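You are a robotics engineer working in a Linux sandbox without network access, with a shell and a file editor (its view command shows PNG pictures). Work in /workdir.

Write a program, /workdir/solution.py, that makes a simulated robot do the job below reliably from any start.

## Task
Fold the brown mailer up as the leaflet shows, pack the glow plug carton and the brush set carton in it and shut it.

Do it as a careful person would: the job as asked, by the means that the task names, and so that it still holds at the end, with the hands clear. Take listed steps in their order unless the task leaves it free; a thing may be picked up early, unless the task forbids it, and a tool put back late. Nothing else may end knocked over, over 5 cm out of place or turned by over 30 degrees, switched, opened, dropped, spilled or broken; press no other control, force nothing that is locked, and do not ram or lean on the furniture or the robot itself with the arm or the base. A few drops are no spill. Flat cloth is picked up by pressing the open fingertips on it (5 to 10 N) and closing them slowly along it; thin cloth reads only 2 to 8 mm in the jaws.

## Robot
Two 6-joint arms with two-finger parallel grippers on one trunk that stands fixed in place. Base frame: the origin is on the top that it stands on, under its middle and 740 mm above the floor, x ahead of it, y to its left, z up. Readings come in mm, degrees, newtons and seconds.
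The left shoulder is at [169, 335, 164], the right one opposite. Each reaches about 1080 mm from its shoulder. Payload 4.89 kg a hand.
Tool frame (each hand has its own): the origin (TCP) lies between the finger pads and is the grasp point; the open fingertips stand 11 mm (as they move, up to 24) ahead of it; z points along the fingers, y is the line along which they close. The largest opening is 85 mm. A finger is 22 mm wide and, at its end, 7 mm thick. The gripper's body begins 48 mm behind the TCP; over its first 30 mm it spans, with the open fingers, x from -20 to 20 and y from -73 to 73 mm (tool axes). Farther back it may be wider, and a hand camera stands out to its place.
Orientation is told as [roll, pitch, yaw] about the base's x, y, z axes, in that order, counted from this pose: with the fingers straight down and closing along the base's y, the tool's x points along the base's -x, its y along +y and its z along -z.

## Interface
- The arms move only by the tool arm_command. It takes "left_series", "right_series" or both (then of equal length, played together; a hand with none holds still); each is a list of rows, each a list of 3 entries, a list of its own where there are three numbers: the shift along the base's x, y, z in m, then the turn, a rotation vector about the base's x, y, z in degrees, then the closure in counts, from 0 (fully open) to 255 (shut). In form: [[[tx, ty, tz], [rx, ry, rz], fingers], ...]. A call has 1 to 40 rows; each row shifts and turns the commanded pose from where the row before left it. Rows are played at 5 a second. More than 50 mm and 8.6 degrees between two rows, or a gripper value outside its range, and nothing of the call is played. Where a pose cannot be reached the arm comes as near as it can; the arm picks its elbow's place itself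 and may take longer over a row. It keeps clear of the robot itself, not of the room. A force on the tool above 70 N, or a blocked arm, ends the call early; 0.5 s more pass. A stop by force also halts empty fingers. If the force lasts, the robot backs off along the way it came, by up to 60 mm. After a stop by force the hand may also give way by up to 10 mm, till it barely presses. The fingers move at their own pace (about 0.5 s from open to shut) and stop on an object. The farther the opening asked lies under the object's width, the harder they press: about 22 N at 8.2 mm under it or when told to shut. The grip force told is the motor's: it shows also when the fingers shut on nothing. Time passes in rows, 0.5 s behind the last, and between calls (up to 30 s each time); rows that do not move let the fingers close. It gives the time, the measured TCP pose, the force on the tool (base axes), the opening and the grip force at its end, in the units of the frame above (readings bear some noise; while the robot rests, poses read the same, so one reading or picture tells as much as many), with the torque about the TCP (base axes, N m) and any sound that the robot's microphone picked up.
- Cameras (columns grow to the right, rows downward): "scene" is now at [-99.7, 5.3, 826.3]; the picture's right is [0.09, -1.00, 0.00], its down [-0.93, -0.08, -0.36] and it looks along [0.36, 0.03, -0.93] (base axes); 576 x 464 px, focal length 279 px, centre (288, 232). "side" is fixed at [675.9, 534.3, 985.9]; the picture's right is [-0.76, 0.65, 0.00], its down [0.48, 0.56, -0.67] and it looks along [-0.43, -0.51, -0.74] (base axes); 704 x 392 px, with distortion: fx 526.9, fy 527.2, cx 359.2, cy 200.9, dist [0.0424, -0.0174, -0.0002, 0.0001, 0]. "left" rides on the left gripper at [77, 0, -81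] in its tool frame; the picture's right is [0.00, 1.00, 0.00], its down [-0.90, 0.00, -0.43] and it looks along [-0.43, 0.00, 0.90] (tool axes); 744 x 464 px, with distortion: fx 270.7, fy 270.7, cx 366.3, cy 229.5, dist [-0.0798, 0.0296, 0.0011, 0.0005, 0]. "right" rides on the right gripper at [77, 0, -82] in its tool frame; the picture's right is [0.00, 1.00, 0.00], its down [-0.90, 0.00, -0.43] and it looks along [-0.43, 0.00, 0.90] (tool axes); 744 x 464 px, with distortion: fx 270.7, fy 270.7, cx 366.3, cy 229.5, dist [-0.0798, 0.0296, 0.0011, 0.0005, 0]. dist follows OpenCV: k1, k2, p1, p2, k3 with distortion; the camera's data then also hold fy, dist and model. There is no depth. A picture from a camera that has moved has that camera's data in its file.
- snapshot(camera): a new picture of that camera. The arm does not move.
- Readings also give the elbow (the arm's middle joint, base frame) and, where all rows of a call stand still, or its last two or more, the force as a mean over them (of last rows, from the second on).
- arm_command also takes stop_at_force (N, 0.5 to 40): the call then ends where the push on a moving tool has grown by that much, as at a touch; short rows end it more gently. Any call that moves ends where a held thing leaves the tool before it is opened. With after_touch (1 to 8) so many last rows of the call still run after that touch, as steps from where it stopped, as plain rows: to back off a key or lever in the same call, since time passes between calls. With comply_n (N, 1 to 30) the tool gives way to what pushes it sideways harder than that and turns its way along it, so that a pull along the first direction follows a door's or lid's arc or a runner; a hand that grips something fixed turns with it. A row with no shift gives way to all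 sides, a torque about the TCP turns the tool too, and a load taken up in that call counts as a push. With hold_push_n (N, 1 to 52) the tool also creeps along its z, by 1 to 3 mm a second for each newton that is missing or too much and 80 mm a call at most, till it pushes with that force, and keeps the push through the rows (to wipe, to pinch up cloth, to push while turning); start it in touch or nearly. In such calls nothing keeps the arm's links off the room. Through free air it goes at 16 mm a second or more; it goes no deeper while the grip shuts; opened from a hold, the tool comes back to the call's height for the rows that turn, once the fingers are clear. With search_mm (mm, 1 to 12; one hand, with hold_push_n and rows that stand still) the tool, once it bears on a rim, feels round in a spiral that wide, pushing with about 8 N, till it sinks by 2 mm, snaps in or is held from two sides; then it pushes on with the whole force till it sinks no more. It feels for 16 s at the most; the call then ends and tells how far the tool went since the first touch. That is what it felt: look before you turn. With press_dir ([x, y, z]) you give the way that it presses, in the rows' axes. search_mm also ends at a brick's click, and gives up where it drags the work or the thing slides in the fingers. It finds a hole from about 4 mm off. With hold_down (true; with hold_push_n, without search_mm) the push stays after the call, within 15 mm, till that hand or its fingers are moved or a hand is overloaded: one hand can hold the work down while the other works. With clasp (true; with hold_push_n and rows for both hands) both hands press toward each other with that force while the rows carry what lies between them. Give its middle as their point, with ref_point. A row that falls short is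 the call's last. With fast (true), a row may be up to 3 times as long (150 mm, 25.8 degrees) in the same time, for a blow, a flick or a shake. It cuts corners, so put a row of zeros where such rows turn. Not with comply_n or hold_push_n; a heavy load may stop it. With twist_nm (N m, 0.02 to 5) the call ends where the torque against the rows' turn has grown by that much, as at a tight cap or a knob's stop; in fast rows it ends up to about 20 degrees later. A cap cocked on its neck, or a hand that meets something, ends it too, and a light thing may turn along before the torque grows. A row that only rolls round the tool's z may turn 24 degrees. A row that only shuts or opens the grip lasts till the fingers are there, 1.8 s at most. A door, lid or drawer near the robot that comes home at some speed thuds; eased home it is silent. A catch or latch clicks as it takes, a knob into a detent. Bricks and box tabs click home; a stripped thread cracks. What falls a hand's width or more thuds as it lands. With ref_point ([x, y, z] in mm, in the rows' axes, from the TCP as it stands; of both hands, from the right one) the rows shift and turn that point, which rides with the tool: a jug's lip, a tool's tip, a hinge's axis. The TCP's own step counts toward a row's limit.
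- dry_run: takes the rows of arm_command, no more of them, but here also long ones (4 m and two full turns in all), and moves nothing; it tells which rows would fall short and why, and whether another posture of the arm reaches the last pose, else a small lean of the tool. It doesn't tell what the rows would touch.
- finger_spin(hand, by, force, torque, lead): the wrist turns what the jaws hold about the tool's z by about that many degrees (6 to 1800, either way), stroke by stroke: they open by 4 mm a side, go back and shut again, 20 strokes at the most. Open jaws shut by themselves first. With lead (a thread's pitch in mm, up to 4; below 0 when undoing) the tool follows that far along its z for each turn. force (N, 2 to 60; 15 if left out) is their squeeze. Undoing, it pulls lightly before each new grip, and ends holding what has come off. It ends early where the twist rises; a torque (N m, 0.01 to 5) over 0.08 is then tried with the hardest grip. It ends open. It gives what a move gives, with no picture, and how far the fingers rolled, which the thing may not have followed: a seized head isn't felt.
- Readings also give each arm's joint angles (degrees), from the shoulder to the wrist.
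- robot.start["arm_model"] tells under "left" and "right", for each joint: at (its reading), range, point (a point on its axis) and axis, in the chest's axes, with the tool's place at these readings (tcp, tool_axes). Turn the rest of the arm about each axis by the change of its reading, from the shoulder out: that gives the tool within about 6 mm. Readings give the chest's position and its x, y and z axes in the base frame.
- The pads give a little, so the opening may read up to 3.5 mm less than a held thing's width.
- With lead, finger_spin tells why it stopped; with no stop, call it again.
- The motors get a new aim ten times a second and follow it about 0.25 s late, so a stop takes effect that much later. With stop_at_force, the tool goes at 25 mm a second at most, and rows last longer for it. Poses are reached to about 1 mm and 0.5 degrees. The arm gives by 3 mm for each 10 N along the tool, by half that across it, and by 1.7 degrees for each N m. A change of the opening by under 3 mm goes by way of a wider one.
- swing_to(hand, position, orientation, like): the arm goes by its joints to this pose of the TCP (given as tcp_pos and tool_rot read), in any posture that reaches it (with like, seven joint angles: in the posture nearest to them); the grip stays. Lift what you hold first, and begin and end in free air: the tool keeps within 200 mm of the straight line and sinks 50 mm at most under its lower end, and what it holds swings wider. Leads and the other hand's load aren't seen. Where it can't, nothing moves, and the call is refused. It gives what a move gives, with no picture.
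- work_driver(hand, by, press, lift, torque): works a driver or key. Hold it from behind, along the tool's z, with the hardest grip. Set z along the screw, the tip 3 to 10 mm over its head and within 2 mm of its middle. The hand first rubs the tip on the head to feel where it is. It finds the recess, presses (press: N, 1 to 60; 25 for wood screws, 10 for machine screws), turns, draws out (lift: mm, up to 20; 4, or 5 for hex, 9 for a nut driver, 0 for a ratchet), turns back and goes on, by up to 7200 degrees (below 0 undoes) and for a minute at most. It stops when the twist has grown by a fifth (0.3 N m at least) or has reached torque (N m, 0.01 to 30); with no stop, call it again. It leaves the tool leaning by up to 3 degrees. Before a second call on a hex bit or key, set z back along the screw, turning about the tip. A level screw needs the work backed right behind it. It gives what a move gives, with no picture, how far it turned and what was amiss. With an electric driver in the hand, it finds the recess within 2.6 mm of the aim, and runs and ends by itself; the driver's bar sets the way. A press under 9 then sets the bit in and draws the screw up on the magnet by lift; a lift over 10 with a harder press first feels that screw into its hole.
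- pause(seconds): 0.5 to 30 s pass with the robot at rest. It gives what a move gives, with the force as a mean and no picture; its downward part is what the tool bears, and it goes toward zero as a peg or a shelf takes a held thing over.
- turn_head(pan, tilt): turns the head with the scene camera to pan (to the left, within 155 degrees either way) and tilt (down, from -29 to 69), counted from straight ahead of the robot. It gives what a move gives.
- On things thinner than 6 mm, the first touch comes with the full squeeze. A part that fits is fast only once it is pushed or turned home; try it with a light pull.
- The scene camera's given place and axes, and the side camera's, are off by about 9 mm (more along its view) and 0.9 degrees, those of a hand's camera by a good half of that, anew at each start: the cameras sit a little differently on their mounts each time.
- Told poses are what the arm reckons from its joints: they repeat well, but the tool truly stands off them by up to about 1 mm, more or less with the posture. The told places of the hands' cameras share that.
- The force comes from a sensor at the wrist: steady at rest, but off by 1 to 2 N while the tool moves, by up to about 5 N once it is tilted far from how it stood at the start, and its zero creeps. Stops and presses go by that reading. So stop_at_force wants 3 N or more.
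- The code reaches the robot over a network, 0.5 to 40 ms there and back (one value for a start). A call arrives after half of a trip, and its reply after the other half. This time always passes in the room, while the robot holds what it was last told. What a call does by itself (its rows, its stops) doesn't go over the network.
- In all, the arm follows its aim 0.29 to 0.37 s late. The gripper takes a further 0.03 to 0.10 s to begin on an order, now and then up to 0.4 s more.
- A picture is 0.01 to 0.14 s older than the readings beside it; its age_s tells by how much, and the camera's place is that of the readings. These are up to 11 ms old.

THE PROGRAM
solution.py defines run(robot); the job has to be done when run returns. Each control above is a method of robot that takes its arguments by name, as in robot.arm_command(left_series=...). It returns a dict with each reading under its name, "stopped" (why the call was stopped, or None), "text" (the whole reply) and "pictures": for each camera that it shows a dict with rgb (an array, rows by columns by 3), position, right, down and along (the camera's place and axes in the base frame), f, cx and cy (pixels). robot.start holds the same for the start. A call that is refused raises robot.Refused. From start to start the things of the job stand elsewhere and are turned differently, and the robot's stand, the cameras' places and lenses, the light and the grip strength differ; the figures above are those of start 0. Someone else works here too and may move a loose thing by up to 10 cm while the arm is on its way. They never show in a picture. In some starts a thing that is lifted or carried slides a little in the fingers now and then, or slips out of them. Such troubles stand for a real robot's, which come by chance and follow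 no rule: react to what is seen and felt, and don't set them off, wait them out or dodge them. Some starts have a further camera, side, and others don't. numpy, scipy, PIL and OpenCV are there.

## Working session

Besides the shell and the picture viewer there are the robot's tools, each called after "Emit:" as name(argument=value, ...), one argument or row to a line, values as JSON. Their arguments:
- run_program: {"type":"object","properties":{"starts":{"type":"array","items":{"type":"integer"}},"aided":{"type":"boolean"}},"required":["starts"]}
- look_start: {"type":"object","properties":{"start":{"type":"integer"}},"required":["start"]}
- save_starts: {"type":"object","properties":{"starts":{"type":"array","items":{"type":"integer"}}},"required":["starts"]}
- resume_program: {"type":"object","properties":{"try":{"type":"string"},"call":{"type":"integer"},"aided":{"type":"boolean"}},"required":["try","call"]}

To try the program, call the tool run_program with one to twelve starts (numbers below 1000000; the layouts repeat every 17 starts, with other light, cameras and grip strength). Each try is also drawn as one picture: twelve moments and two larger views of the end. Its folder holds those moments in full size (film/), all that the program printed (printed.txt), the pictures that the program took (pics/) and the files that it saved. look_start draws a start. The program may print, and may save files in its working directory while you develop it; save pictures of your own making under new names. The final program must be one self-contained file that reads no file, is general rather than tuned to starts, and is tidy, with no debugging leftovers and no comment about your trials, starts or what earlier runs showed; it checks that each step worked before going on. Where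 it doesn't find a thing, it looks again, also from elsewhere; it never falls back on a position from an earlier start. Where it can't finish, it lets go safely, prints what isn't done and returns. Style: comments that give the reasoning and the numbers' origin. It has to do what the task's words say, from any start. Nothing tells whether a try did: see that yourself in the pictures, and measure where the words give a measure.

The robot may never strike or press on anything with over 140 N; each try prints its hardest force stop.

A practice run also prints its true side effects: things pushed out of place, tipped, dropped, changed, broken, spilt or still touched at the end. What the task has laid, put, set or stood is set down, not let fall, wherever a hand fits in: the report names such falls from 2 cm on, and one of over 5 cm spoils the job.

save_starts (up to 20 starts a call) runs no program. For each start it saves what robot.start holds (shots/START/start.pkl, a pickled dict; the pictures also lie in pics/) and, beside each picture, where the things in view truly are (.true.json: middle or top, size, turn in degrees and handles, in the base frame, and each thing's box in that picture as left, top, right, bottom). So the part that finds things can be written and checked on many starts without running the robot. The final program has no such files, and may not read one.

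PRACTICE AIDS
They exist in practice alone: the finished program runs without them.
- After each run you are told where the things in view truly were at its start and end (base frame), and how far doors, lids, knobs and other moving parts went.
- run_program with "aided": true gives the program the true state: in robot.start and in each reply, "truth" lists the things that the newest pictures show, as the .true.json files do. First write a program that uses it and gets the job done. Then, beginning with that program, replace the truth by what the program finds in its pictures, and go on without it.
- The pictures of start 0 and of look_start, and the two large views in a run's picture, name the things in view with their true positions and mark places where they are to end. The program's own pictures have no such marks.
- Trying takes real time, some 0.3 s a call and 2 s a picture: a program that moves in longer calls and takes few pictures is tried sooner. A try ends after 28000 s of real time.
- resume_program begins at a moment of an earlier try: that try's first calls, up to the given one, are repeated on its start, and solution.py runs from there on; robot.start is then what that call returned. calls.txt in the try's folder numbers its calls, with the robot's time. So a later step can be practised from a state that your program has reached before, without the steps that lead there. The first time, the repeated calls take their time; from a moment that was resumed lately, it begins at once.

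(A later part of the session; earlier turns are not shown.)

```bash
cd /workdir; sed -n 1,420p src/f_job.py
```

```text
# ---------------------------------------------------------------- the job

RAISED, SQUARE = 13, 83
# From the hands' rest, a half-hidden carton is placed up to this many mm wrong.
FAR_DOUBT = 40
# The TCP's heights for crossing over the work; the open lid's tuck reaches up to 210.
HEIGHTS = 275, 350, 440


class Job:
    def __init__(self, robot):
        self.robot, self.hands = robot, Hands(robot)
        self.frame = self.planner = self.trying = self.holder = None
        self.folds, self.errors = dict.fromkeys(FOLDS, 0), np.zeros(18)
        self.cartons, self.packed, self.locked, self.wing_folds = {}, [], set(), {1: 0, -1: 0}

    # ------------------------------------------------------------ looking

    def view(self, camera):
        picture = self.robot.snapshot(camera=camera)['pictures'][camera]
        links = [posture(hand, self.hands.pose(hand)).links for hand in HANDS] + [MAST]
        links = [np.concatenate([part[i][0] if i < 2 else part[i] for part in links]) for i in range(3)]
        return View(camera, picture, links, self.errors.reshape(3, 6)[CAMERAS.index(camera)])

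    def views_from_above(self):
        views = []
        for hand in HANDS:
            self.travel(hand, second_view(hand, self.frame.world((60, 0, 0))), (310, 380))
            views.append(self.view(hand))
            self.retire(hand)
        return views

    def spot_cartons(self, views, doubt=0):
        """Note the places of the cartons that these pictures show, unless they are within doubt of the known ones."""
        for carton in CARTONS:
            place = None if carton in self.packed else carton_in(views, carton, self.planner.room.inside > -15)
            if place is not None and (carton not in self.cartons or norm((place - self.cartons[carton])[:2]) >= doubt):
                self.cartons[carton] = place

    def seek(self, carton):
        """If a carton's place is not known, look with all cameras, swinging the arms aside in turn till it shows."""
        if carton in self.cartons:
            return self.cartons[carton]
        for i in range(4):
            for hand in sorted(HANDS, key=lambda hand: self.hands.pose(hand).tcp[2]):
                self.retire(hand, idle_poses(hand)[i])
            self.spot_cartons([self.view(camera) for camera in CAMERAS], FAR_DOUBT)
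            if carton in self.cartons:
                break
        self.retire_both()
        if carton not in self.cartons:
            self.spot_cartons(self.views_from_above(), FAR_DOUBT)
        if carton not in self.cartons:
            raise Trouble(f'the {carton.name} was not found')
        return self.cartons[carton]

    def look(self):
        """Bring both hands to rest and find the mailer's place and folds anew."""
        self.retire_both()
        views = [self.view(camera) for camera in CAMERAS]
        found = mailer_in(views, self.frame.place, self.folds, self.errors)
        if not found:
            views += self.views_from_above()
            found = mailer_in(views, self.frame.place, self.folds, self.errors)
        self.robot.keep(views, self.folds, self.frame, found, mailer_in.stats)  # dev
        if not found:
            raise Trouble('the mailer cannot be made out')
        # A flat panel's outline hardly changes with a few degrees, so an untouched crease counts as flat.
        self.frame = Frame(*found[0])
        self.folds = {name: a if self.folds[name] or abs(a) > RAISED else 0 for name, a in found[1].items()}
        self.spot_cartons(views, FAR_DOUBT)
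        self.arrange()

    def confirm(self, hand):
        """Just before this hand comes down on the mailer: make sure that it still lies where it did."""
        found = mailer_in([self.view('scene'), self.view(OTHER[hand])], self.frame.place, self.folds, self.errors)
        if found and effort(self.frame.place, found[0]) > 9:
            raise Trouble('the mailer has been moved')

    def footprint(self, carton):
        return filled(Frame(*self.cartons[carton]).world(carton_corners(carton)))

    def blank(self):
        """The part of the plan that the mailer covers."""
        return np.any([filled(self.frame.world(corners(name) @ rotation.T + shift))
                       for name, (rotation, shift) in placed(self.folds).items()], 0)

    def arrange(self, handled=None):
        """Tell the planner what is in the way: of the mailer, or else of the carton that is handled."""
        self.planner.room.arrange([self.footprint(carton) for carton in self.cartons if carton != handled],
                                  handled and self.blank())

    def survey(self):
        """Find the table, the things on it and the cameras' errors."""
        hands = self.hands
        self.robot.turn_head(pan=0, tilt=69)
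        views = [self.view('scene')]
        for hand in HANDS:
            here = hands.pose(hand)
            hands.move(hand, here._replace(tcp=vec(*here.tcp[:2], 380)))
        for hand in sorted(HANDS, key=lambda hand: -SIGN[hand] * hands.pose(hand).tcp[1]):
            hands.move(hand, raised(rest_pose(hand), 50), rest_pose(hand))
        views += [self.view(camera) for camera in CAMERAS]
        room = Room(views)
        self.frame, self.planner = Frame(*blank_in(views, room.inside > 0)), Planner(room)
        self.spot_cartons(views)
        room.furnish(views, np.any([self.blank(), *map(self.footprint, self.cartons)], 0))
        views += self.views_from_above()
        place, self.errors = calibrated(views, self.frame.place)
        self.frame = Frame(*place)
        self.robot.keep(views, self.folds, self.frame, (place, self.folds), calibrated.n)  # dev
        self.spot_cartons(views)
        for carton in CARTONS:
            self.seek(carton)
        room.furnish(views[:4], np.any([self.blank(), *map(self.footprint, self.cartons)], 0))

    # ------------------------------------------------------------ getting about

    def route(self, hand, pose, heights=HEIGHTS, laden=False):
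        """Take the best route that the robot's own check passes; whether the hand got there."""
        hands = self.hands
        hands.settle(hand)
        points = self.frame.world(card_points(self.folds, 18))
        routes = self.planner.routes(hand, hands.pose(hand), pose, hands.pose(OTHER[hand]), points[points[:, 2] > 12], heights, laden)
        way = next((way for way in routes if hands.can(hand, *way)), None)
        if way:
            hands.move(hand, *way)
        return norm(hands.pose(hand).tcp - pose.tcp) < 6

    def travel(self, hand, pose, heights=HEIGHTS, laden=False):
        """If the other arm bars all routes and holds nothing, it is swung aside."""
        other = OTHER[hand]
        for aside in [None] + idle_poses(other)[2:] * (other != self.holder):
            if (aside is None or self.route(other, aside)) and self.route(hand, pose, heights, laden):
                return
        raise Trouble(f'the {hand} arm finds no way to where it should go')

    def retire(self, hand, pose=None):
        pose = pose or rest_pose(hand)
        if norm(self.hands.pose(hand).tcp - pose.tcp) > 10:
            self.travel(hand, pose)

    def retire_both(self):
        """The hand that is nearer the other's side goes first."""
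        for hand in 2 * sorted(HANDS, key=lambda hand: SIGN[hand] * self.hands.pose(hand).tcp[1]):
            with contextlib.suppress(Trouble):
                self.retire(hand)

    @contextlib.contextmanager
    def holding(self, hand, pose, force, draw=0 * UP):
        """Press the work down, drawing it sideways with the force `draw` only: the table's friction
        is a third of the load. The arm gives 1 mm for 3 N, so it goes on pressing while the other works."""
        hands = self.hands
        self.travel(hand, withdrawn(pose, 100))
        self.confirm(hand)
        free = hands.weigh(hand, withdrawn(pose, 15))
        hands.move(hand, *[raised(pose, z) for z in steps(4, -2, 1.5)])
        for share in (0.5, 0.8, 1, 1):
            surplus = hands.force(hand) - free - share * (force * UP - draw)
            hands.weigh(hand, hands.aim[hand]._replace(tcp=hands.aim[hand].tcp + np.clip(surplus / (4, 4, 3.2), -4, 4)), step=1.5)
        if (hands.force(hand) - free)[2] < force / 2:
            raise Trouble('the holding hand met nothing')
        self.holder = hand
        yield
        self.retire(OTHER[hand])
        self.holder = None
        hands.move(hand, withdrawn(hands.pose(hand), 100))

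    def clear_hands(self):
        """After a mishap: put down what is still held, open the fingers and draw them back from the work."""
        hands, self.holder = self.hands, None
        for hand in sorted(HANDS, key=lambda hand: abs(hands.force(hand)[2])):
            hands.settle(hand)
            if any(self.holds(hand, carton) for carton in CARTONS):
                hands.feel(hand, raised(hands.aim[hand], 25 - hands.aim[hand].tcp[2]), 8)
            pose = hands.pose(hand)
            if pose.tcp[2] < 240:
                pose = pose._replace(w=np.clip(hands.width(hand) + 12, 30, 85) if hands.width(hand) > 1 else 0)
                by = next((by for by in (90, 60, 30) if hands.can(hand, withdrawn(pose, by + 20))), 15)
                with contextlib.suppress(Trouble):
                    hands.move(hand, pose, withdrawn(pose, by), step=20)
        self.retire_both()

    def prepare(self, step, then=None):
        """Slide the mailer to a fit place for the step, if need be. Returns the way to do it."""
        for enough in (ENOUGH, 4, 1, -3):
            step = step._replace(folds=dict(self.folds))
            way = self.planner.ways(step, self.frame)[0]
            if way.margin >= enough:
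                break
            panel, handle = ('front', front_handle_needs) if self.folds['front'] > RAISED else ('tuck', tuck_handle_needs)
            slide = slope(panel, self.folds) > RAISED and self.planner.slide(handle, step, then, self.frame)
            if not slide:
                break
            self.trying = (handle, *slide[0][1:])
            self.slide(panel, *slide)
            self.look()
        print(step.needs.__name__, way, self.frame.place)  # dev
        self.trying = (step.needs, *way[1:])
        if way.margin < -3:
            raise Trouble('no place was found where the arms can do the next step')
        return way.hand, self.frame.side(way.s), way.option

    def pinch(self, hand, way):
        """Close on a panel. Returns by how much the fingers were held off, which later poses must add."""
        hands = self.hands
        self.travel(hand, way[0])
        if not self.holder:
            self.confirm(hand)
        hands.move(hand, *way[1:], way[-1], step=20)
        self.check_pinch(hand)
        return hands.pose(hand).tcp - way[-1].tcp

    def check_pinch(self, hand):
        if not 1.5 < self.hands.width(hand) < 9:
            raise Trouble('the fingers did not close on the card')

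    def release(self, hand):
        free = self.hands.aim[hand]._replace(w=30)
        self.hands.move(hand, free, free, withdrawn(free, 70), step=25)

    def slide(self, panel, grip, places):
        hands, hand = self.hands, grip.hand
        print('slide', grip, np.array(places).round().tolist())  # dev

        def way(place):
            return catch_way(Frame(*place, grip.s), panel, self.folds, *grip.option)
        lift = max(0, self.pinch(hand, way(places[0]))[2])
        path = [place for a, b in zip(places, places[1:]) for place in between(a, b, int(effort(a, b) / 22) + 2)[1:]]
        hands.move(hand, *[raised(way(place)[-1], lift + 1) for place in (places[0], *path)], step=30)
        hands.move(hand, raised(way(places[-1])[-1], lift))
        self.release(hand)
        self.frame = Frame(*places[-1])

    # ------------------------------------------------------------ the cartons

    def reach(self, hand, idle, poses):
        """Bring the hand to the first of these low poses, if it can go through them all."""
        try:
            self.retire(OTHER[hand], idle)
            self.travel(hand, poses[0], (150, 90, 275, 350))
        except Trouble:
            return False
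        return self.hands.can(hand, *poses[1:])

    def holds(self, hand, carton):
        return self.hands.opening[hand] == 0 and abs(self.hands.width(hand) - carton.size[1] + 1) < 5

    def grasp(self, carton, grasp):
        """From just above the carton: look whether it is still there, go down and close on it."""
        hands, hand, before = self.hands, grasp.hand, self.cartons.pop(carton)
        place = carton_in([self.view(hand)], carton, norm(PLAN - before * (1, 1, 0)) < 70)
        print('hover', before, place)  # dev
        if place is None:
            return False
        place[2] = before[2] + wrap(2 * (place[2] - before[2])) / 2
        self.cartons[carton] = place
        if effort(before, place) > 40:
            return False
        pose = carton_grasp(Frame(*place), carton, grasp.cam, grasp.lean)
        hands.move(hand, raised(pose, 30))
        if not hands.feel(hand, pose, 8):
            hands.grip(hand, 0)
            if self.holds(hand, carton):
                return True
        hands.move(hand, hands.aim[hand]._replace(w=pose.w), raised(pose, 45))
        return False

    def pick(self, carton, suits):
        """Close on the carton with a grasp that suits, first shoving it to where that can be done."""
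        for _ in range(6):
            place = self.seek(carton)
            self.arrange(carton)
            grasps, worth = self.planner.grasps(carton, place[None])
            fit = (grasps[i] for i in np.argsort(-worth[:, 0]) if worth[i, 0] > 0 and suits(grasps[i]))
            for grasp in itertools.islice(fit, 3):
                pose = carton_grasp(Frame(*place), carton, grasp.cam, grasp.lean)
                print('grasp', carton.name, place, grasp.hand, grasp.idle.tcp, grasp[2:], worth.max())  # dev
                if self.reach(grasp.hand, grasp.idle, [raised(pose, 45), pose]):
                    if self.grasp(carton, grasp):
                        return grasp
                    break
            else:
                hand, _, poses = next((nudge for nudge in self.planner.nudges(carton, place)[:5] if self.reach(*nudge)), (None,) * 3)
                if not hand:
                    break
                print('nudge', carton.name, place, hand, poses[2].tcp - poses[1].tcp)  # dev
                del self.cartons[carton]
                self.hands.move(hand, *poses[1:], step=15)
        raise Trouble(f'the {carton.name} could not be picked up')

    @contextlib.contextmanager
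    def carrying(self, carton, grasp):
        """Lift the carton; if anything then goes wrong while it is in the hand, put it back."""
        origin = self.cartons.pop(carton)
        try:
            self.hands.move(grasp.hand, raised(self.hands.aim[grasp.hand], 30))
            self.check_load(grasp.hand, carton)
            yield
        except Trouble:
            if self.holds(grasp.hand, carton):
                self.set_down(carton, grasp, origin)
            raise

    def check_load(self, hand, carton):
        if not self.holds(hand, carton):
            raise Trouble(f'the {carton.name} slipped out of the fingers')

    def set_down(self, carton, grasp, spot):
        """It may have slid in the fingers, so the last part goes by touch."""
        hands, hand = self.hands, grasp.hand
        down = carton_grasp(Frame(*spot), carton, grasp.cam, grasp.lean, shut=True)
        self.travel(hand, raised(down, 30), (0, 130, 275), laden=True)
        self.check_load(hand, carton)
        hands.feel(hand, raised(down, 0.5), 8)
        hands.grip(hand, carton.size[1] + 24)
        hands.move(hand, raised(hands.pose(hand), 45))
        self.cartons[carton] = spot

    def handy(self, carton, suits=lambda grasp: True):
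        """Whether upright fingers can pick the carton up, with a grasp that suits."""
        place = self.seek(carton)
        self.arrange(carton)
        grasps, worth = self.planner.grasps(carton, place[None], (0,))
        return any(value >= 10 and suits(grasp) for grasp, value in zip(grasps, worth[:, 0]))

    def park(self, carton):
        """Put a carton out of the mailer's way, where it is easily picked up again."""
        grasp = self.pick(carton, lambda grasp: self.planner.parking(carton, grasp) is not None)
        with self.carrying(carton, grasp):
            self.set_down(carton, grasp, self.planner.parking(carton, grasp))

    def next_parking(self):
        """Park a carton that needs it; False if neither does."""
        for carton in CARTONS:
            if aloofness(self.seek(carton)) < 0 or not self.handy(carton):
                self.park(carton)
                return True
        self.arrange()
        return False

    # ------------------------------------------------------------ the walls

    def lift_edge(self, panel, needs, then=None, top=80):
        """Press a fingertip's side against the card's edge and take it up by friction."""
        hands, length = self.hands, EDGE[panel]
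        hand, f, (y, cam) = self.prepare(Step(needs, None), then)
        first = max(0, slope(panel, self.folds) - 2)

        def at(u, a=first):
            return edge_pose(f, panel, y, cam, u, a)
        outward = at(1).tcp - at(0).tcp
        with self.holding(OTHER[hand], edge_hold(f, panel, y), 35, 5.5 * outward * vec(1, 1, 0)):
            self.travel(hand, raised(at(length + 8), 100))
            free = hands.weigh(hand, raised(at(length + 8), 12))
            hands.move(hand, raised(at(length + 8), 3), step=5)
            if (hands.weigh(hand, at(length + 8), step=1.5) - free)[2] > 4:
                raise Trouble(f'the fingers came down on the {panel} instead of beside it')
            u = length - 1.5
            for _ in range(7):
                push = (hands.weigh(hand, at(u), step=5) - free) @ outward
                if push > 10:
                    break
                u -= min((12.5 - push) / 2.8, 3)
            else:
                raise Trouble(f'the edge of the {panel} was not felt')
            u += (push - 13) / 2.8
            hands.move(hand, *[at(u - 1.5 * a / top, 0.96 * a) for a in (3, 7, 12, 18, *steps(25, top, 7.5)) if a > first])
            hands.wait(2)
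            hands.move(hand, at(length + 8, top - 12), at(length + 20, 48), raised(at(length + 20, 48), 40), step=20)
            self.folds[panel] = 38

    def sweep(self, hand, there, back):
        self.travel(hand, there[0])
        self.hands.move(hand, there[1])
        self.hands.move(hand, *there[2:], step=25)
        self.hands.wait(DWELL)
        self.robot.snapshot(camera='scene')  # dev
        self.hands.move(hand, *back, step=30)

    def square_front(self, then):
        hand, f, (holding_cam, cam) = self.prepare(Step(front_needs, None), then)
        with self.holding(OTHER[hand], corner_hold(f, holding_cam), 32):
            self.sweep(hand, *front_sweep(f, cam))
            self.folds.update({'front': STANDING['front'], ('front ear', 1): -32, ('front ear', -1): -32})

    def square_back(self):
        """The tuck is the handle by which lid and back wall are drawn up, till a finger can get behind them."""
        hands = self.hands
        hand, f, (y, cam) = self.prepare(Step(back_needs, None), Step(side_needs, STANDING))
        with self.holding(OTHER[hand], flap_hold(f, y), 32):
            if self.folds['back'] < 48:
                way = catch_way(f, 'tuck', self.folds, 0, cam)
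                r = 24 + 1.5 - self.pinch(hand, way) @ tool_axes(way[-1].cam, way[-1].lean)[:, 2]
                first = self.folds['back'] + 0.6 * self.folds['lid']
                hands.move(hand, *[carry_pose(f, a, cam, r) for a in steps(first, 115, 7.5)])
                hands.wait(3)
                hands.move(hand, *[carry_pose(f, a, cam, r) for a in steps(107, 64, 9)])
                self.release(hand)
                self.folds.update(back=57, lid=0, tuck=STANDING['tuck'])
            self.sweep(hand, *back_sweep(f, cam))
            self.folds.update({'back': STANDING['back'], ('back ear', 1): -34, ('back ear', -1): -34})

    def first_edge(self):
        """The flat blank has no handle yet: it is shoved until one of its two ends can be lifted."""
        edges = [Step(needs, dict(self.folds)) for needs in (front_edge_needs, tuck_edge_needs)]
        for _ in range(5):
            front, tuck = (self.planner.ways(step, self.frame)[0].margin for step in edges)
            push = max(tuck, front) < ENOUGH and self.planner.push(self.frame, edges)
            if not push:
                break
            hand, way = push
            print('push', hand, self.frame.local(way[2].tcp), way[3].tcp - way[2].tcp)  # dev
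            self.travel(hand, way[0])
            self.confirm(hand)
            self.hands.move(hand, *way[1:], raised(way[-1], 40), step=12)
            self.look()
        self.lift_edge(*(('tuck', tuck_edge_needs) if tuck >= min(front, ENOUGH) else ('front', front_edge_needs)))

    def next_wall(self):
```

```bash
cd /workdir; sed -n 420,610p src/f_job.py; cat src/b_arm.py
```

```text
    def next_wall(self):
        """Do what the front and back walls still lack; False if they stand."""
        front, tuck = slope('front', self.folds), slope('tuck', self.folds)
        if self.folds['back'] >= SQUARE:
            return False
        if max(front, tuck) <= RAISED:
            self.first_edge()
        elif front <= RAISED:
            self.lift_edge('front', front_edge_needs, Step(front_needs, {**self.folds, 'front': 38}))
        elif front < SQUARE and self.folds['back'] < 30:
            self.square_front(Step(tuck_edge_needs if tuck <= RAISED else back_needs, {**self.folds, 'front': 88}))
        elif tuck <= RAISED:
            self.lift_edge('tuck', tuck_edge_needs, Step(back_needs, {**self.folds, 'tuck': 38}))
        else:
            self.square_back()
        return True

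    def persist(self, advance, tries):
        """Go on with a stage until it has nothing left to do, looking after every move."""
        for _ in range(tries):
            self.trying = None
            try:
                if not advance():
                    return
                self.planner.barred = []
            except Trouble as trouble:
                print('Trying again:', trouble)
                self.planner.barred.append(self.trying)
                self.clear_hands()
            self.look()
        raise Trouble('too many attempts failed')

    # ------------------------------------------------------------ the sides

    def next_side(self):
        """Fold a side's ears, wall and wing while the other hand clamps the front wall; False if both are done."""
        hands = self.hands
        # A wing that was folded twice is square enough, unless the pictures show it far off.
        sides = tuple(s for s in (1, -1) if self.folds['wing', s] < (SQUARE if self.wing_folds[s] < 2 else 75))
        if not sides:
            return False
        hand, f, _ = self.prepare(Step(side_needs, None, sides))
        holder, way = OTHER[hand], clamp_way(f)
        self.travel(holder, way[0])
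        self.confirm(holder)
        hands.move(holder, *way[1:], step=25)
        hands.grip(holder, 0)
        self.check_pinch(holder)
        self.holder = holder
        hands.move(holder, clamp_pose(f, 8), clamp_pose(f, -2), step=4)
        if f.s not in self.locked:
            for ear in EARS:
                if self.folds[ear, f.s] < SQUARE:
                    self.sweep(hand, *ear_sweep(f, ear, self.folds[ear, f.s]))
                self.folds[ear, f.s] = 90
            self.roll(hand, f)
            self.folds['back'] = STANDING['back']
        self.sweep(hand, *wing_sweep(f, self.folds['back'], self.folds['wing', f.s]))
        self.folds['wing', f.s] = 86
        self.wing_folds[f.s] += 1
        self.retire(hand)
        self.holder = None
        hands.move(holder, clamp_pose(f, 8), *way[::-1], step=25)
        return True

    def roll(self, hand, f):
        """Roll the side wall over the ears till its two tabs click into the base."""
        hands, holder = self.hands, OTHER[hand]
        enter, rise, tip, home = roll_way(f)
        hands.move(holder, clamp_pose(f, 8), clamp_pose(f, 8, 0, 8), step=4, swing=2)
        self.robot.snapshot(camera='scene')  # dev
        self.travel(hand, enter[0])
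        hands.move(hand, *enter[1:], step=20)
        hands.move(holder, clamp_pose(f, 8), clamp_pose(f, -4), step=4, swing=2)
        hands.move(hand, *rise, step=20)
        hands.move(hand, *tip, step=10)
        self.folds.update({(name, f.s): a for name, a in zip(FLAP, (80, 65, 40))})
        self.robot.snapshot(camera='scene')  # dev
        hands.heard = ''
        hands.move(hand, *home[:3], step=10, swing=5)
        hands.move(hand, *home[3:], step=1.5)
        self.robot.snapshot(camera='scene')  # dev
        for z, step in ((12, 4), (6, 2), (1, 2)):
            hands.move(hand, lock_pose(f, z, 0), step=step)
        print('clicks', hands.heard.count('click'))  # dev
        hands.move(hand, lock_pose(f, 16, 0), lock_pose(f, 16, 30), lock_pose(f, 45, 30, 15), lock_pose(f, 100, 30, 6))
        if hands.heard.count('click') < 2:
            raise Trouble('the side wall did not click home')
        self.folds.update({(name, f.s): 90 for name in FLAP})
        self.locked.add(f.s)

    # ------------------------------------------------------------ packing and shutting

    def open_lid(self):
        """Bend the lid back and the tuck forward, out of the packing hand's way; False if they stand so."""
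        hands = self.hands
        if self.folds['lid'] < -12 and self.folds['tuck'] > 40:
            return False
        hand, f, (y,) = self.prepare(Step(open_needs, None), Step(shut_needs, {**self.folds, **OPEN}))
        with self.holding(OTHER[hand], rim_hold(f), 22):
            self.pinch(hand, catch_way(f, 'tuck', self.folds, y))
            there, back = opening_way(f, self.folds, y)
            hands.move(hand, *there, step=15)
            hands.wait(DWELL)
            hands.move(hand, *back, step=15)
            self.release(hand)
            self.folds.update(OPEN)
        return True

    def next_packing(self):
        """Lay a carton in the box, the larger one first; False if both are in."""
        hands, f = self.hands, self.frame
        carton = next((carton for carton in CARTONS if carton not in self.packed), None)
        if not carton:
            return False
        if (abs(f.local(self.seek(carton))[:2]) < (45, 75)).all():
            self.packed.append(carton)
            del self.cartons[carton]
            return True

        def best_pose(grasp):
            poses = [pack_pose(f, carton, cam) for cam in (90, -90)]
            margins = [self.planner.free_margin(grasp.hand, [pose, raised(pose, 95)], grasp.idle)[0] for pose in poses]
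            return poses[np.argmax(margins)] if max(margins) > 0 else None
        if not self.handy(carton, best_pose):
            self.park(carton)
            return True
        grasp = self.pick(carton, lambda grasp: grasp.lean == 0 and best_pose(grasp))
        hand, pose = grasp.hand, best_pose(grasp)
        over, loose = raised(pose, 90), carton.size[1] + 7
        with self.carrying(carton, grasp):
            self.travel(hand, over._replace(tcp=over.tcp - 45 * f.axes[:, 0]), (over.tcp[2], 275), laden=True)
            self.check_load(hand, carton)
            self.confirm(hand)
            hands.move(hand, over, raised(pose, 45), step=20)
            # Down till the carton lies on something or the knuckles meet the walls, 12 mm short of the floor.
            hands.feel(hand, raised(pose, CARD), 5)
            self.check_load(hand, carton)
        hands.grip(hand, loose)
        hands.move(hand, over._replace(w=loose), step=20)
        if not in_box(self.view(hand), f, carton):
            raise Trouble(f'the {carton.name} is not seen in the box')
        print('in box', in_box.share)  # dev
        self.packed.append(carton)
        return True

    def shut_lid(self):
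        """Guide the tuck in behind the front wall and press the lid home; False if it stays shut."""
        hands = self.hands
        if self.folds['lid'] + self.folds['back'] >= 173:
            return False
        hand, f, _ = self.prepare(Step(shut_needs, None))
        guiding, pressing = shutting_way(f, self.folds)
        with self.holding(OTHER[hand], rim_hold(f), 22):
            self.travel(hand, guiding[0])
            hands.move(hand, *guiding[1:], step=10)
            if hands.width(hand) > guiding[-1].w + 5:
                self.folds.update(lid=30, tuck=65)
                raise Trouble('the tuck got stuck between the fingers')
            hands.move(hand, *pressing, step=10)
            hands.wait(DWELL)
            hands.move(hand, raised(pressing[-1], 45), step=8)
            self.folds.update(back=90, lid=90, tuck=90)
        return True


def run(robot):
    job = Job(robot)
    stages = [('clearing the cartons out of the way', job.next_parking, 7),
              ('raising the front and back walls', job.next_wall, 12),
              ('folding the sides', job.next_side, 7),
              ('opening the lid', job.open_lid, 4),
              ('packing the cartons', job.next_packing, 8),
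              ('shutting the lid', job.shut_lid, 5)]
    try:
        job.survey()
        while stages:
            job.persist(*stages[0][1:])
            stages.pop(0)
        print('The mailer is folded, packed and shut.')
    except (Trouble, robot.Refused) as trouble:
        job.clear_hands()
        print(f'Stopped because {trouble}. Not done: {", ".join(stage[0] for stage in stages)}.')
# ---------------------------------------------------------------- the arms' reach
# Link lengths as robot.start['arm_model'] gives them; the radii wrap the links.

ARM_BASE = vec(60, -420, 164)
LINK_RADII = vec(70, 60, 52, 58, 42, 42, 42, 42, 20, 20, 13, 13)
# The wrist's housings stand out this much farther than their links' radii.
HOUSINGS = vec(0, 0, 0, 0, 27, 12, 20, 10, 0, 0, 0, 0)
# What the robot's own guard keeps free round each link, as dry runs tell it.
GUARD = vec(28, 25, 25, 22, 18, 22, 0, -8, -8, -8, -8, -8)
GUARDS = np.maximum.outer(GUARD, GUARD)
MAST = (np.array([[(0, 0, 0), (-60, 0, 85), (-10, 0, 100)]], float),
        np.array([[(0, 0, 50), (25, 0, 85), (-165, 0, 700)]], float), vec(45, 30, 24))
Posture = namedtuple('Posture', 'pan elbow roll links')


def posture(hand, pose, places=HERE):
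    """The arm's elbow-up posture for the pose, carried to each of the places; its links as capsules."""
    mirror = vec(1, -SIGN[hand], 1)
    axes = tool_axes(pose.cam, pose.lean)
    tcp, ahead, aside = np.moveaxis(carried(places, pose.tcp + np.array([0 * UP, axes[:, 2], axes[:, 0]])) * mirror, 1, 0)
    tz, tx = ahead - tcp, aside - tcp
    base, flange = ARM_BASE + 0 * tcp, tcp - 242 * tz
    d = flange - base
    pan = atand(d[:, 1], d[:, 0]) - np.degrees(np.arcsin(np.minimum(1, 134 / norm(d[:, :2]))))
    out, across = heading(pan), heading(pan + 90)
    link = np.cross(tz, across)
    link /= norm(link)[:, None]
    wrist2 = flange - 100 * link
    wrist1 = wrist2 - 127 * across
    x, z = dot(wrist1 - base, out), (wrist1 - base)[:, 2]
    bend = np.degrees(np.arccos(np.clip((x * x + z * z - 425 ** 2 - 392 ** 2) / (2 * 425 * 392), -1, 1)))
    rise = (atand(x, z) - atand(392 * sind(bend), 425 + 392 * cosd(bend)))[:, None]
    elbow = base + 425 * (sind(rise) * out + cosd(rise) * UP)
    ty, half = np.cross(tz, tx), pose.w / 2
    knuckles, camera = tcp - 62 * tz, tcp - 90 * tz + 77 * tx
    ends = [(base - 164 * UP, base), (base, base + 150 * across),
            (base + 138 * across, elbow + 138 * across), (elbow, elbow + 150 * across),
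            (elbow + 7 * across, wrist1), (wrist1 - 10 * across, wrist2),
            (wrist2 - 15 * link, flange), (flange - 15 * tz, tcp - 100 * tz),
            (knuckles - (42 + half / 4) * ty, knuckles + (42 + half / 4) * ty),
            (camera - 10 * ty, camera + 10 * ty),
            (tcp + half * ty + 10 * tz, tcp + (half + 15) * ty - 35 * tz),
            (tcp - half * ty + 10 * tz, tcp - (half + 15) * ty - 35 * tz)]
    first, last = (np.stack(end, 1) * mirror for end in zip(*ends))
    roll = atand(dot(np.cross(tx, link), tz), -dot(link, tx))
    return Posture(-SIGN[hand] * pan, bend, roll, (first, last, LINK_RADII))


def housed(links):
    return links[0], links[1], links[2] + HOUSINGS


def gap(one, other, guard=0):
    """The least distance between two sets of capsules."""
    u, v = (one[1] - one[0])[:, :, None], (other[1] - other[0])[:, None]
    w = one[0][:, :, None] - other[0][:, None]
    uu, uv, vv, uw, vw = dot(u, u) + 1e-6, dot(u, v), dot(v, v) + 1e-6, dot(u, w), dot(v, w)
    t = np.clip((uv * vw - vv * uw) / (uu * vv - uv * uv + 1e-6), 0, 1)
    k = np.clip((uv * t + vw) / vv, 0, 1)
    t = np.clip((uv * k - uw) / uu, 0, 1)
    return (norm(w + t[..., None] * u - k[..., None] * v) - one[2][:, None] - other[2] - guard).min((1, 2))


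def ball_gap(points, links):
    """The least distance between points and a set of capsules."""
    along, offset = (links[1] - links[0])[:, None], points[:, :, None] - links[0][:, None]
    share = np.clip(dot(offset, along) / dot(along, along), 0, 1)
    return (norm(offset - share[..., None] * along) - links[2]).min((1, 2), initial=np.inf)


# ---------------------------------------------------------------- moving the hands

class Trouble(Exception):
    """A step did not go as meant."""


def blend(a, b, t):
    """The lean turns along with the camera, so that what the hand carries stays level."""
    cam = a.cam + (b.cam - a.cam) * t
    lean = sum(share * turn((cam - pose.cam) * UP) @ pose.lean for pose, share in ((a, 1 - t), (b, t)))
    return Pose(a.tcp + (b.tcp - a.tcp) * t, cam, lean, b.w)


def rotation_between(a, b):
    return Rotation.from_matrix(tool_axes(b.cam, b.lean) @ tool_axes(a.cam, a.lean).T).as_rotvec(degrees=True)


def unwound(hand, pose):
    """The wrist cannot roll the camera through the way the arm points: count it from there."""
    pan = posture(hand, pose).pan[0]
    return pose._replace(cam=pan + (pose.cam - pan) % 360)


def sampled(hand, way, step, swing):
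    """The poses along a way, no more than step mm and swing degrees apart."""
    way = [unwound(hand, pose) for pose in way]
    path = []
    for a, b in zip(way, way[1:]):
        turned = 50 * max(norm(rotation_between(blend(a, b, t), blend(a, b, t + 0.02))) for t in (0, 0.98))
        count = int(max(1, np.ceil(max(norm(b.tcp - a.tcp) / step, turned / swing) - 1e-6)))
        path += [blend(a, b, i / count) for i in range(1, count + 1)]
    return path


class Hands:
    def __init__(self, robot):
        self.robot, self.reading = robot, robot.start
        self.heard = ''
        self.opening = {h: 0 if self.reading[h + '_finger_force'] > 5 else self.width(h) for h in HANDS}
        self.aim = {h: self.pose(h) for h in HANDS}

    def width(self, hand):
        return self.reading[hand + '_gripper_width']

    def force(self, hand):
        return vec(*self.reading[hand + '_force'])

    def axes(self, hand):
        told = Rotation.from_euler('xyz', self.reading[hand + '_tool_rot'], degrees=True)
        return told.as_matrix() @ np.diag([-1., 1, -1])

    def pose(self, hand):
        axes = self.axes(hand)
        back = -axes[:, 2]
        level = vec(back[0], back[1], 0)
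        lean = level * atand(norm(level), back[2]) / max(norm(level), 1e-9)
        camera = turn(-np.cross(UP, lean)) @ axes[:, 0]
        return Pose(vec(*self.reading[hand + '_tcp_pos']), atand(camera[1], camera[0]), lean, self.opening[hand])

    def fingertips(self, hand):
        return self.pose(hand).tcp + tip_length(self.width(hand)) * self.axes(hand)[:, 2]

    def series(self, hand, path):
        """Rows count from the last aim, from which a loaded arm gives way."""
        return {hand + '_series': [[((pose.tcp - last.tcp) / 1000).tolist(), rotation_between(last, pose).tolist(),
                                    int(round(255 * max(0, 1 - pose.w / 85.2)))]
                                   for last, pose in zip([self.aim[hand], *path], path)]}

    def can(self, hand, *way):
        """Whether the robot's own check lets the hand go this way."""
        path = sampled(hand, [self.aim[hand], *way], 110, 25)
        return 'would fall short' not in self.robot.dry_run(**self.series(hand, path[:40]))['text']

    def play(self, hand, path, **options):
        self.reading = self.robot.arm_command(**self.series(hand, path), **options)
        self.heard += self.reading['text']
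        self.opening[hand] = path[-1].w
        self.aim[hand] = path[-1]
        stopped = self.reading['stopped']
        if stopped or 'measured one' in self.reading['text']:
            # Both arms now count from where they stand, so a hand that was pressing must press anew.
            pressed, self.aim = self.aim[OTHER[hand]], {h: self.pose(h) for h in HANDS}
            if norm(pressed.tcp - self.aim[OTHER[hand]].tcp) > 2.5:
                self.play(OTHER[hand], [pressed])
        return stopped

    def move(self, hand, *way, step=45, swing=8.2):
        """Go through the poses. A call also ends when something comes off the fingers, or at a jolt
        in the hand that holds the work down: then go on."""
        path = sampled(hand, [self.aim[hand], *way], step, swing)
        for _ in range(8):
            part, path = path[:40], path[40:]
            stopped = self.play(hand, part)
            if 'out of reach' in self.reading['text'] and norm(self.pose(hand).tcp - part[-1].tcp) > 12:
                raise Trouble(f'the {hand} arm fell short')
            if stopped:
                if 'left the tool' not in stopped and f'({OTHER[hand]} hand)' not in stopped:
                    raise Trouble(f'the {hand} arm was stopped: {stopped}')
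                here = self.pose(hand)
                nearest = int(np.argmin([norm(pose.tcp - here.tcp) for pose in part]))
                path = sampled(hand, [here, part[nearest]], step, swing) + part[nearest + 1:] + path
            if not path:
                return
        raise Trouble(f'the {hand} arm keeps stopping')

    def weigh(self, hand, pose, **pace):
        """Go to the pose and read the force there: rows that stand still give it as a mean."""
        self.move(hand, pose, pose, pose, pose, **pace)
        return self.force(hand)

    def feel(self, hand, pose, force):
        """Go slowly towards the pose; True if the hand touched something on the way."""
        path = sampled(hand, [self.aim[hand], pose], 5, 8.2)
        return any(self.play(hand, path[i:i + 40], stop_at_force=force) for i in range(0, len(path), 40))

    def grip(self, hand, w):
        self.move(hand, self.aim[hand]._replace(w=w))

    def settle(self, hand):
        """For a hand in free air: count from where it is, which takes out any lasting lag."""
        self.aim[hand] = self.pose(hand)

    def wait(self, seconds):
        self.reading = self.robot.pause(seconds=seconds)
```

```bash
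cd /workdir; cat src/e_plan.py
```

```text
# ---------------------------------------------------------------- planning where to work
# The arms' common reach is small, so the mailer is slid to a fit place for each step. A place is
# rated by its least margin in mm; a joint's degrees count as about what the tool moves for them.

Step = namedtuple('Step', 'needs folds sides', defaults=((1, -1),))
Way = namedtuple('Way', 'margin hand s option')
Grasp = namedtuple('Grasp', 'hand idle cam lean')
HOPELESS, ENOUGH, AMPLE = -15, 8, 25
GRID_STEP, GRID_CORNER, GRID_SHAPE = vec(18, 18, 10), vec(0, -252, -180), (22, 29, 36)
NODES = np.indices(GRID_SHAPE).reshape(3, -1).T
PLACES = GRID_CORNER + GRID_STEP * NODES
# A degree's turn moves the blank's rim by about 3 mm.
EFFORT = vec(1, 1, 3)


def mirrored(folds, s):
    return {(name[0], s * name[1]) if isinstance(name, tuple) else name: a for name, a in folds.items()}


def spread_out(points, count):
    """So many of the points, as far apart as may be."""
    chosen = list(points[:1])
    while 0 < len(chosen) < count:
        chosen.append(points[norm(points[:, None] - np.array(chosen)).min(1).argmax()])
    return np.array(chosen).reshape(-1, 3)


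def some(links, rows, columns=slice(None)):
    return links[0][rows, columns], links[1][rows, columns], links[2][columns]


def between(one, other, count):
    """Places on the straight way from one to the other, turning the short way round."""
    change = other - one
    return one + np.linspace(0, 1, count)[:, None] * vec(*change[:2], wrap(change[2]))


def effort(one, other):
    change = other - one
    change[..., 2] = wrap(change[..., 2])
    return norm(change * EFFORT)


def aloofness(spots):
    """How far outside the stretch of table on which the mailer is slid and turned."""
    return abs(spots[..., 1]) - 380


def shoved(f, spot, shift):
    """Where a push at a spot takes the flat blank: friction acts about its centre of area, at a mean 130 mm."""
    place = f.place
    for _ in range(10):
        at, centre = carried(place[None], [spot * vec(1, f.s, 0), (65, 0, 0)])[0]
        spin = np.degrees(np.cross(at - centre, shift / 10)[2] / (130 ** 2 + dot(at - centre, at - centre)))
        place = at + shift / 10 + turn(spin * UP) @ (place * vec(1, 1, 0) - at) + (place[2] + spin) * UP
    return place


class Planner:
    def __init__(self, room):
        self.room, self.shapes, self.barred = room, {}, []

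    def choices(self, step):
        """Hand, side and option for a step, without those that were lately tried in vain."""
        ways = [(hand, s, option) for option in OPTIONS[step.needs] for s in step.sides for hand in HANDS]
        return [way for way in ways if (step.needs, *way) not in self.barred] or ways

    def shape(self, folds):
        """The mailer's points, and a few of those that stand up: what lies flat passes under the robot."""
        key = str(sorted(folds.items(), key=str))
        if key not in self.shapes:
            points = card_points(folds)
            high = points[points[:, 2] > 12]
            self.shapes[key] = points, np.vstack([spread_out(high, 19), high[np.argsort(-high[:, 2])[:5]]])
        return self.shapes[key]

    def room_gap(self, links):
        """For the wrist and the hand: the upper links pass high over everything on the table."""
        first, last, radii = some(housed(links), slice(None), slice(5, None))
        return (np.minimum(lookup(self.room.free, first), lookup(self.room.free, last)) - radii).min(1)

    def arm_margin(self, hand, pose, places=HERE):
        """The joints' limits are 159 (elbow, where the arm meets itself) and 175 (roll)."""
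        arm = posture(hand, pose, places)
        margin = np.min([5 * (156 - arm.elbow), 2 * (arm.elbow - 15), 3 * (170 - abs(arm.roll))], 0)
        live = margin > HOPELESS
        tips = carried(places[live], [withdrawn(pose, -tip_length(pose.w)).tcp])[:, 0]
        margin[live] = np.min([margin[live], self.room_gap(some(arm.links, live)), lookup(self.room.free, tips) - 12,
                               gap(some(arm.links, live, slice(4, None)), MAST, 8),
                               gap(some(arm.links, live, slice(7, None)), some(arm.links, live, slice(3)), 20)], 0)
        return margin, arm.links

    def margins(self, needs, folds, hand, s, option, places):
        f = Frame(0, 0, 0, s)
        hold, work = needs(f, mirrored(folds, s), *option)
        margin = lookup(self.room.inside, carried(places, corners('base'))).min(1) + 5
        if hold is None:
            other = posture(OTHER[hand], rest_pose(OTHER[hand]), 0 * places).links
        else:
            other = posture(OTHER[hand], hold, places).links
            margin = np.minimum(margin, lookup(self.room.inside, carried(places, [hold.tcp])[:, 0]) - 25)
            live = margin > HOPELESS
            margin[live] = np.minimum(margin[live], self.free_margin(OTHER[hand], [hold, withdrawn(hold, 100)], None, places[live]))
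        for pose, shape in work:
            live = np.flatnonzero(margin > HOPELESS)
            own, links = self.arm_margin(hand, pose, places[live])
            margin[live] = np.minimum(margin[live], own)
            links, live = some(links, own > HOPELESS), live[own > HOPELESS]
            if not len(live):
                break
            points, high = (carried(places[live], f.world(p)) for p in self.shape(shape))
            found = [margin[live], gap(links, some(other, live), GUARDS), lookup(self.room.free, points).min(1) + 5]
            found += [ball_gap(high, thing) for thing in (MAST, some(housed(links), slice(None), slice(7)), some(housed(other), live, slice(7)))]
            margin[live] = np.min(found, 0)
        return np.clip(margin, HOPELESS, AMPLE)

    def ways(self, step, f):
        """The ways to do a step with the mailer where it is, best first."""
        return sorted((Way(self.margins(step.needs, step.folds, *way, f.place[None])[0], *way) for way in self.choices(step)),
                      key=lambda way: -way.margin)

    def best_margins(self, step, places):
        best = np.full(len(places), float(HOPELESS))
        for way in self.choices(step):
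            lacking = best < AMPLE
            if lacking.any():
                best[lacking] = np.maximum(best[lacking], self.margins(step.needs, step.folds, *way, places[lacking]))
        return best

    def costs_from(self, place, margin):
        """The cost of sliding from the place to each node of the grid, dear where the margin is small."""
        toll = np.where(margin > HOPELESS / 2, 1 + (np.maximum(0, 12 - margin) / 3) ** 2, np.inf)
        near = np.argsort(effort(place, PLACES))[:8]
        links = [(np.full(8, len(PLACES)), near, (effort(place, PLACES[near]) + 1) * np.minimum(toll[near], 200))]
        for step in np.indices((3, 3, 3)).reshape(3, -1).T - 1:
            if step.any():
                to = np.ravel_multi_index((NODES + step).T, GRID_SHAPE, mode=('clip', 'clip', 'wrap'))
                at = np.flatnonzero(np.isfinite(toll[to]) & ((NODES[to] - NODES)[:, :2] == step[:2]).all(1))
                links.append((at, to[at], norm(step * GRID_STEP * EFFORT) * toll[to[at]]))
        at, to, cost = (np.concatenate(part) for part in zip(*links))
        costs, before = dijkstra(sparse.csr_matrix((cost, (at, to)), (len(PLACES) + 1,) * 2),
                                 indices=len(PLACES), return_predecessors=True)
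        return costs[:-1], before

    def slide(self, handle, step, then, f):
        """How to take hold of the mailer and through which places to slide it for a step; None if
        that gains nothing. Places near the middle, and those that suit the next step too, come first."""
        now = self.ways(step, f)[0].margin
        best, found = now - 22, None
        rated = np.full(len(PLACES), np.nan)
        for grip in [way for way in self.ways(Step(handle, step.folds), f) if way.margin > -3][:5]:
            if best > AMPLE - 10:
                break
            costs, before = self.costs_from(f.place, self.margins(handle, step.folds, *grip[1:], PLACES))
            loss = costs / 100 + np.maximum(0, abs(PLACES[:, 1]) - 110) / 15 + max(0, ENOUGH - grip.margin)
            for batch in np.array_split(np.argsort(loss), 40):
                batch = batch[AMPLE - loss[batch] > best]
                if not len(batch):
                    break
                new = batch[np.isnan(rated[batch])]
                rated[new] = self.best_margins(step, PLACES[new])
                rated[new[rated[new] < max(3, now + 2)]] = -np.inf
                if then:
                    new = new[rated[new] - loss[new] > best]
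                    rated[new] -= np.maximum(0, 15 - self.best_margins(then, PLACES[new])) / 3
                node = batch[np.argmax(rated[batch] - loss[batch])]
                if rated[node] - loss[node] > best:
                    best, path = rated[node] - loss[node], [node]
                    while before[path[0]] < len(PLACES):
                        path.insert(0, before[path[0]])
                    found = grip, [f.place, *PLACES[path]]
        return found and (found[0], self.straightened(handle, step.folds, *found))

    def straightened(self, handle, folds, grip, places):
        """Leave out the places that a straight slide passes just as safely."""
        margin = self.margins(handle, folds, *grip[1:], np.array(places))
        kept = [0]
        while kept[-1] < len(places) - 1:
            i = kept[-1]
            kept.append(next((k for k in range(len(places) - 1, i + 1, -1)
                              if self.margins(handle, folds, *grip[1:], between(places[i], places[k], 25)).min()
                              >= min(12, margin[i:k + 1].min()) - 1), i + 1))
        return [places[i] for i in kept]

    def push(self, f, steps_wanted):
        """The shove of the flat blank after which one of these steps is best done: hand and poses."""
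        pushes = []
        for s, nook, turned, length in itertools.product((1, -1), NOOKS, (-35, 0, 35), (25, 50, 80, 120)):
            g = f.side(s)
            after = shoved(g, vec(*nook[0], 0), length * g.axes @ heading(nook[1] + turned))
            ways = [(hand, push_way(g, nook, nook[1] + turned, length, cam)) for hand in HANDS for cam in (0, 180)]
            reach = [self.free_margin(hand, way[1::2])[0] for hand, way in ways]
            # On its way the blank must come no nearer to anything than it is.
            clear = lookup(self.room.free, carried(between(f.place, after, 6), self.shape({})[0])).min(1)
            if max(reach) > 3 and clear.min() >= min(clear[0] - 3, 10):
                pushes.append((after, length, ways[int(np.argmax(reach))]))
        if pushes:
            places, lengths, ways = zip(*pushes)
            # A shove ends some 10 mm and 5 degrees off what is foreseen, so its neighbours count too.
            misses = vec(10, 10, 5) * np.vstack([HERE, np.eye(3), -np.eye(3)])
            around = (np.array(places)[:, None] + misses).reshape(-1, 3)
            score = np.max([self.best_margins(step, around) for step in steps_wanted], 0)
            return ways[int(np.argmax(score.reshape(len(places), -1).mean(1) - np.array(lengths) / 30))]

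    def free_margin(self, hand, poses, other=None, places=HERE):
        """For these poses, carried to each of the places, with the other hand at the given pose or at rest."""
        other = posture(OTHER[hand], other or rest_pose(OTHER[hand])).links
        margin = np.full(len(places), float(AMPLE))
        for pose in poses:
            live = np.flatnonzero(margin > HOPELESS)
            own, links = self.arm_margin(hand, pose, places[live])
            margin[live] = np.minimum(margin[live], own)
            live = live[own > HOPELESS]
            margin[live] = np.minimum(margin[live], gap(some(links, own > HOPELESS), other, GUARDS))
        return margin

    def grasps(self, carton, places, leans=(0, 15, -15, 30, -30)):
        """For a carton at each of the places, the ways to pick it up and what each is worth."""
        ways, worth = [], []
        for hand, cam, lean in itertools.product(HANDS, (0, 180), leans):
            grasp = carton_grasp(Frame(0, 0, 0), carton, cam, lean)
            for i, idle in enumerate(idle_poses(OTHER[hand])):
                margin = self.free_margin(hand, [grasp, raised(grasp, 45)], idle, places)
                ways.append(Grasp(hand, idle, cam, lean))
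                worth.append(np.where(margin > 0, 10 + np.minimum(margin, 15) - abs(lean) / 6 - i, margin))
        return ways, np.array(worth)

    def parking(self, carton, grasp):
        """A free spot outside the folding's stretch, on the hand's own side if may be; or None."""
        room = self.room
        free = room.mat & (room.inside > 55) & (room.flat > 90)
        spots = PLAN[::4, ::4][free[::4, ::4]]
        spots = spots[(spots[:, 0] > 100) & (aloofness(spots) > 0) & (norm(abs(spots) - vec(60, 420, 0)) > 200)]
        spots = np.vstack([spots + turned * UP for turned in range(0, 360, 20)])
        held = carton_grasp(Frame(0, 0, 0), carton, grasp.cam, grasp.lean)
        upright = carton_grasp(Frame(0, 0, 0), carton, grasp.cam, 0)
        margin = self.free_margin(grasp.hand, [held, raised(held, 45), upright], None, spots)
        roll = abs(posture(grasp.hand, held, spots).roll)
        score = 4 * margin - roll / 5 - norm(spots[:, :2] - vec(300, SIGN[grasp.hand] * 480)) / 6
        return spots[np.argmax(np.where(margin > 5, score, -np.inf))] if (margin > 5).any() else None

    def nudges(self, carton, place):
        """The shoves that bring a carton from beside an arm's foot to where it can be picked up, best first."""
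        f = Frame(*place)
        shoves = list(itertools.product((0, 90, 180, 270), (40, 70, 100)))
        after = np.array([place + length * heading(f.angle + way) for way, length in shoves])
        outward = f.local(f.origin + heading(atand(place[1] - 420 * np.sign(place[1]), place[0] - 60)))[:2]
        found = []
        for (way, length), there, worth in zip(shoves, after, self.grasps(carton, after)[1].max(0)):
            passed = carried(between(place, there, 5), carton_corners(carton))
            clear = lookup(self.room.flat, passed).min(1)
            if clear.min() < min(clear[0] - 3, 10) or lookup(self.room.inside, there) < 45:
                continue
            for hand, cam, lean in itertools.product(HANDS, (90, -90, 0, 180), (0, 20, 35)):
                poses = carton_shove(f, carton, way, length, way + cam, lean * outward)
                for i, idle in enumerate(idle_poses(OTHER[hand])):
                    margin = self.free_margin(hand, poses[:3], idle)[0]
                    if margin > -8:
                        found.append((worth + min(margin, 10) - length / 20 - i / 2 - 2 * (cam % 180 == 0), hand, idle, poses))
        return [nudge[1:] for nudge in sorted(found, key=lambda nudge: -nudge[0])]

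    def clearance(self, hand, pose, other, card, laden):
        """From what the robot does not check itself: the room and the card's points. A carton in the
        hand, taken as three balls in a row, must also keep off the robot."""
        links = posture(hand, pose).links
        found = [self.room_gap(links)[0], ball_gap(card[None], housed(links))[0]]
        if laden:
            balls = pose.tcp + vec((-40, 0, 15), (0, 0, 15), (40, 0, 15)) @ tool_axes(pose.cam, pose.lean).T
            things = MAST, posture(OTHER[hand], other).links, some(links, slice(None), slice(1))
            found.append(min(lookup(self.room.free, balls).min(), norm(balls[:, None] - card).min(initial=np.inf),
                             *(ball_gap(balls[None], thing)[0] for thing in things)) - 26)
        return min(found)

    def routes(self, hand, start, goal, other, card, heights, laden):
        """Up, across and down: first the ways with room all round, high ones before low ones. Then those that
        pass close to the robot, which checks that itself, and last those close to anything else."""
        def over(pose, height):
            least, top = min(5, self.free_margin(hand, [pose], other)[0] - 3), 0
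            for rise in steps(0, max(0, height - pose.tcp[2]), 40)[1:]:
                if self.free_margin(hand, [raised(pose, rise)], other)[0] < least:
                    break
                top = rise
            return raised(pose, top)

        def clearance(poses):
            return min(self.clearance(hand, pose, other, card, laden) for pose in poses)
        vias = None, (330, 0), (400, SIGN[hand] * 280), (220, 0), (480, 0)
        least, tight = min(0, clearance([start, goal])) - (0 if laden else 8), []
        for via, height in [*itertools.product(vias, heights), *itertools.product(vias, (200, 130))]:
            way = [over(start, height), over(goal, height)]
            if via:
                way.insert(1, blend(*(unwound(hand, pose) for pose in way), 0.5)._replace(tcp=vec(*via, height)))
            poses = sampled(hand, way, 30, 15)
            clear, own = clearance(poses), self.free_margin(hand, poses[:-1], other)[0]
            if min(clear, own) >= 5:
                yield [*way, goal]
            elif clear >= least:
                tight.append((4 * min(clear, 5) + np.clip(own, HOPELESS, 5), [*way, goal]))
        yield from (way for _, way in sorted(tight, key=lambda route: -route[0]))
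```

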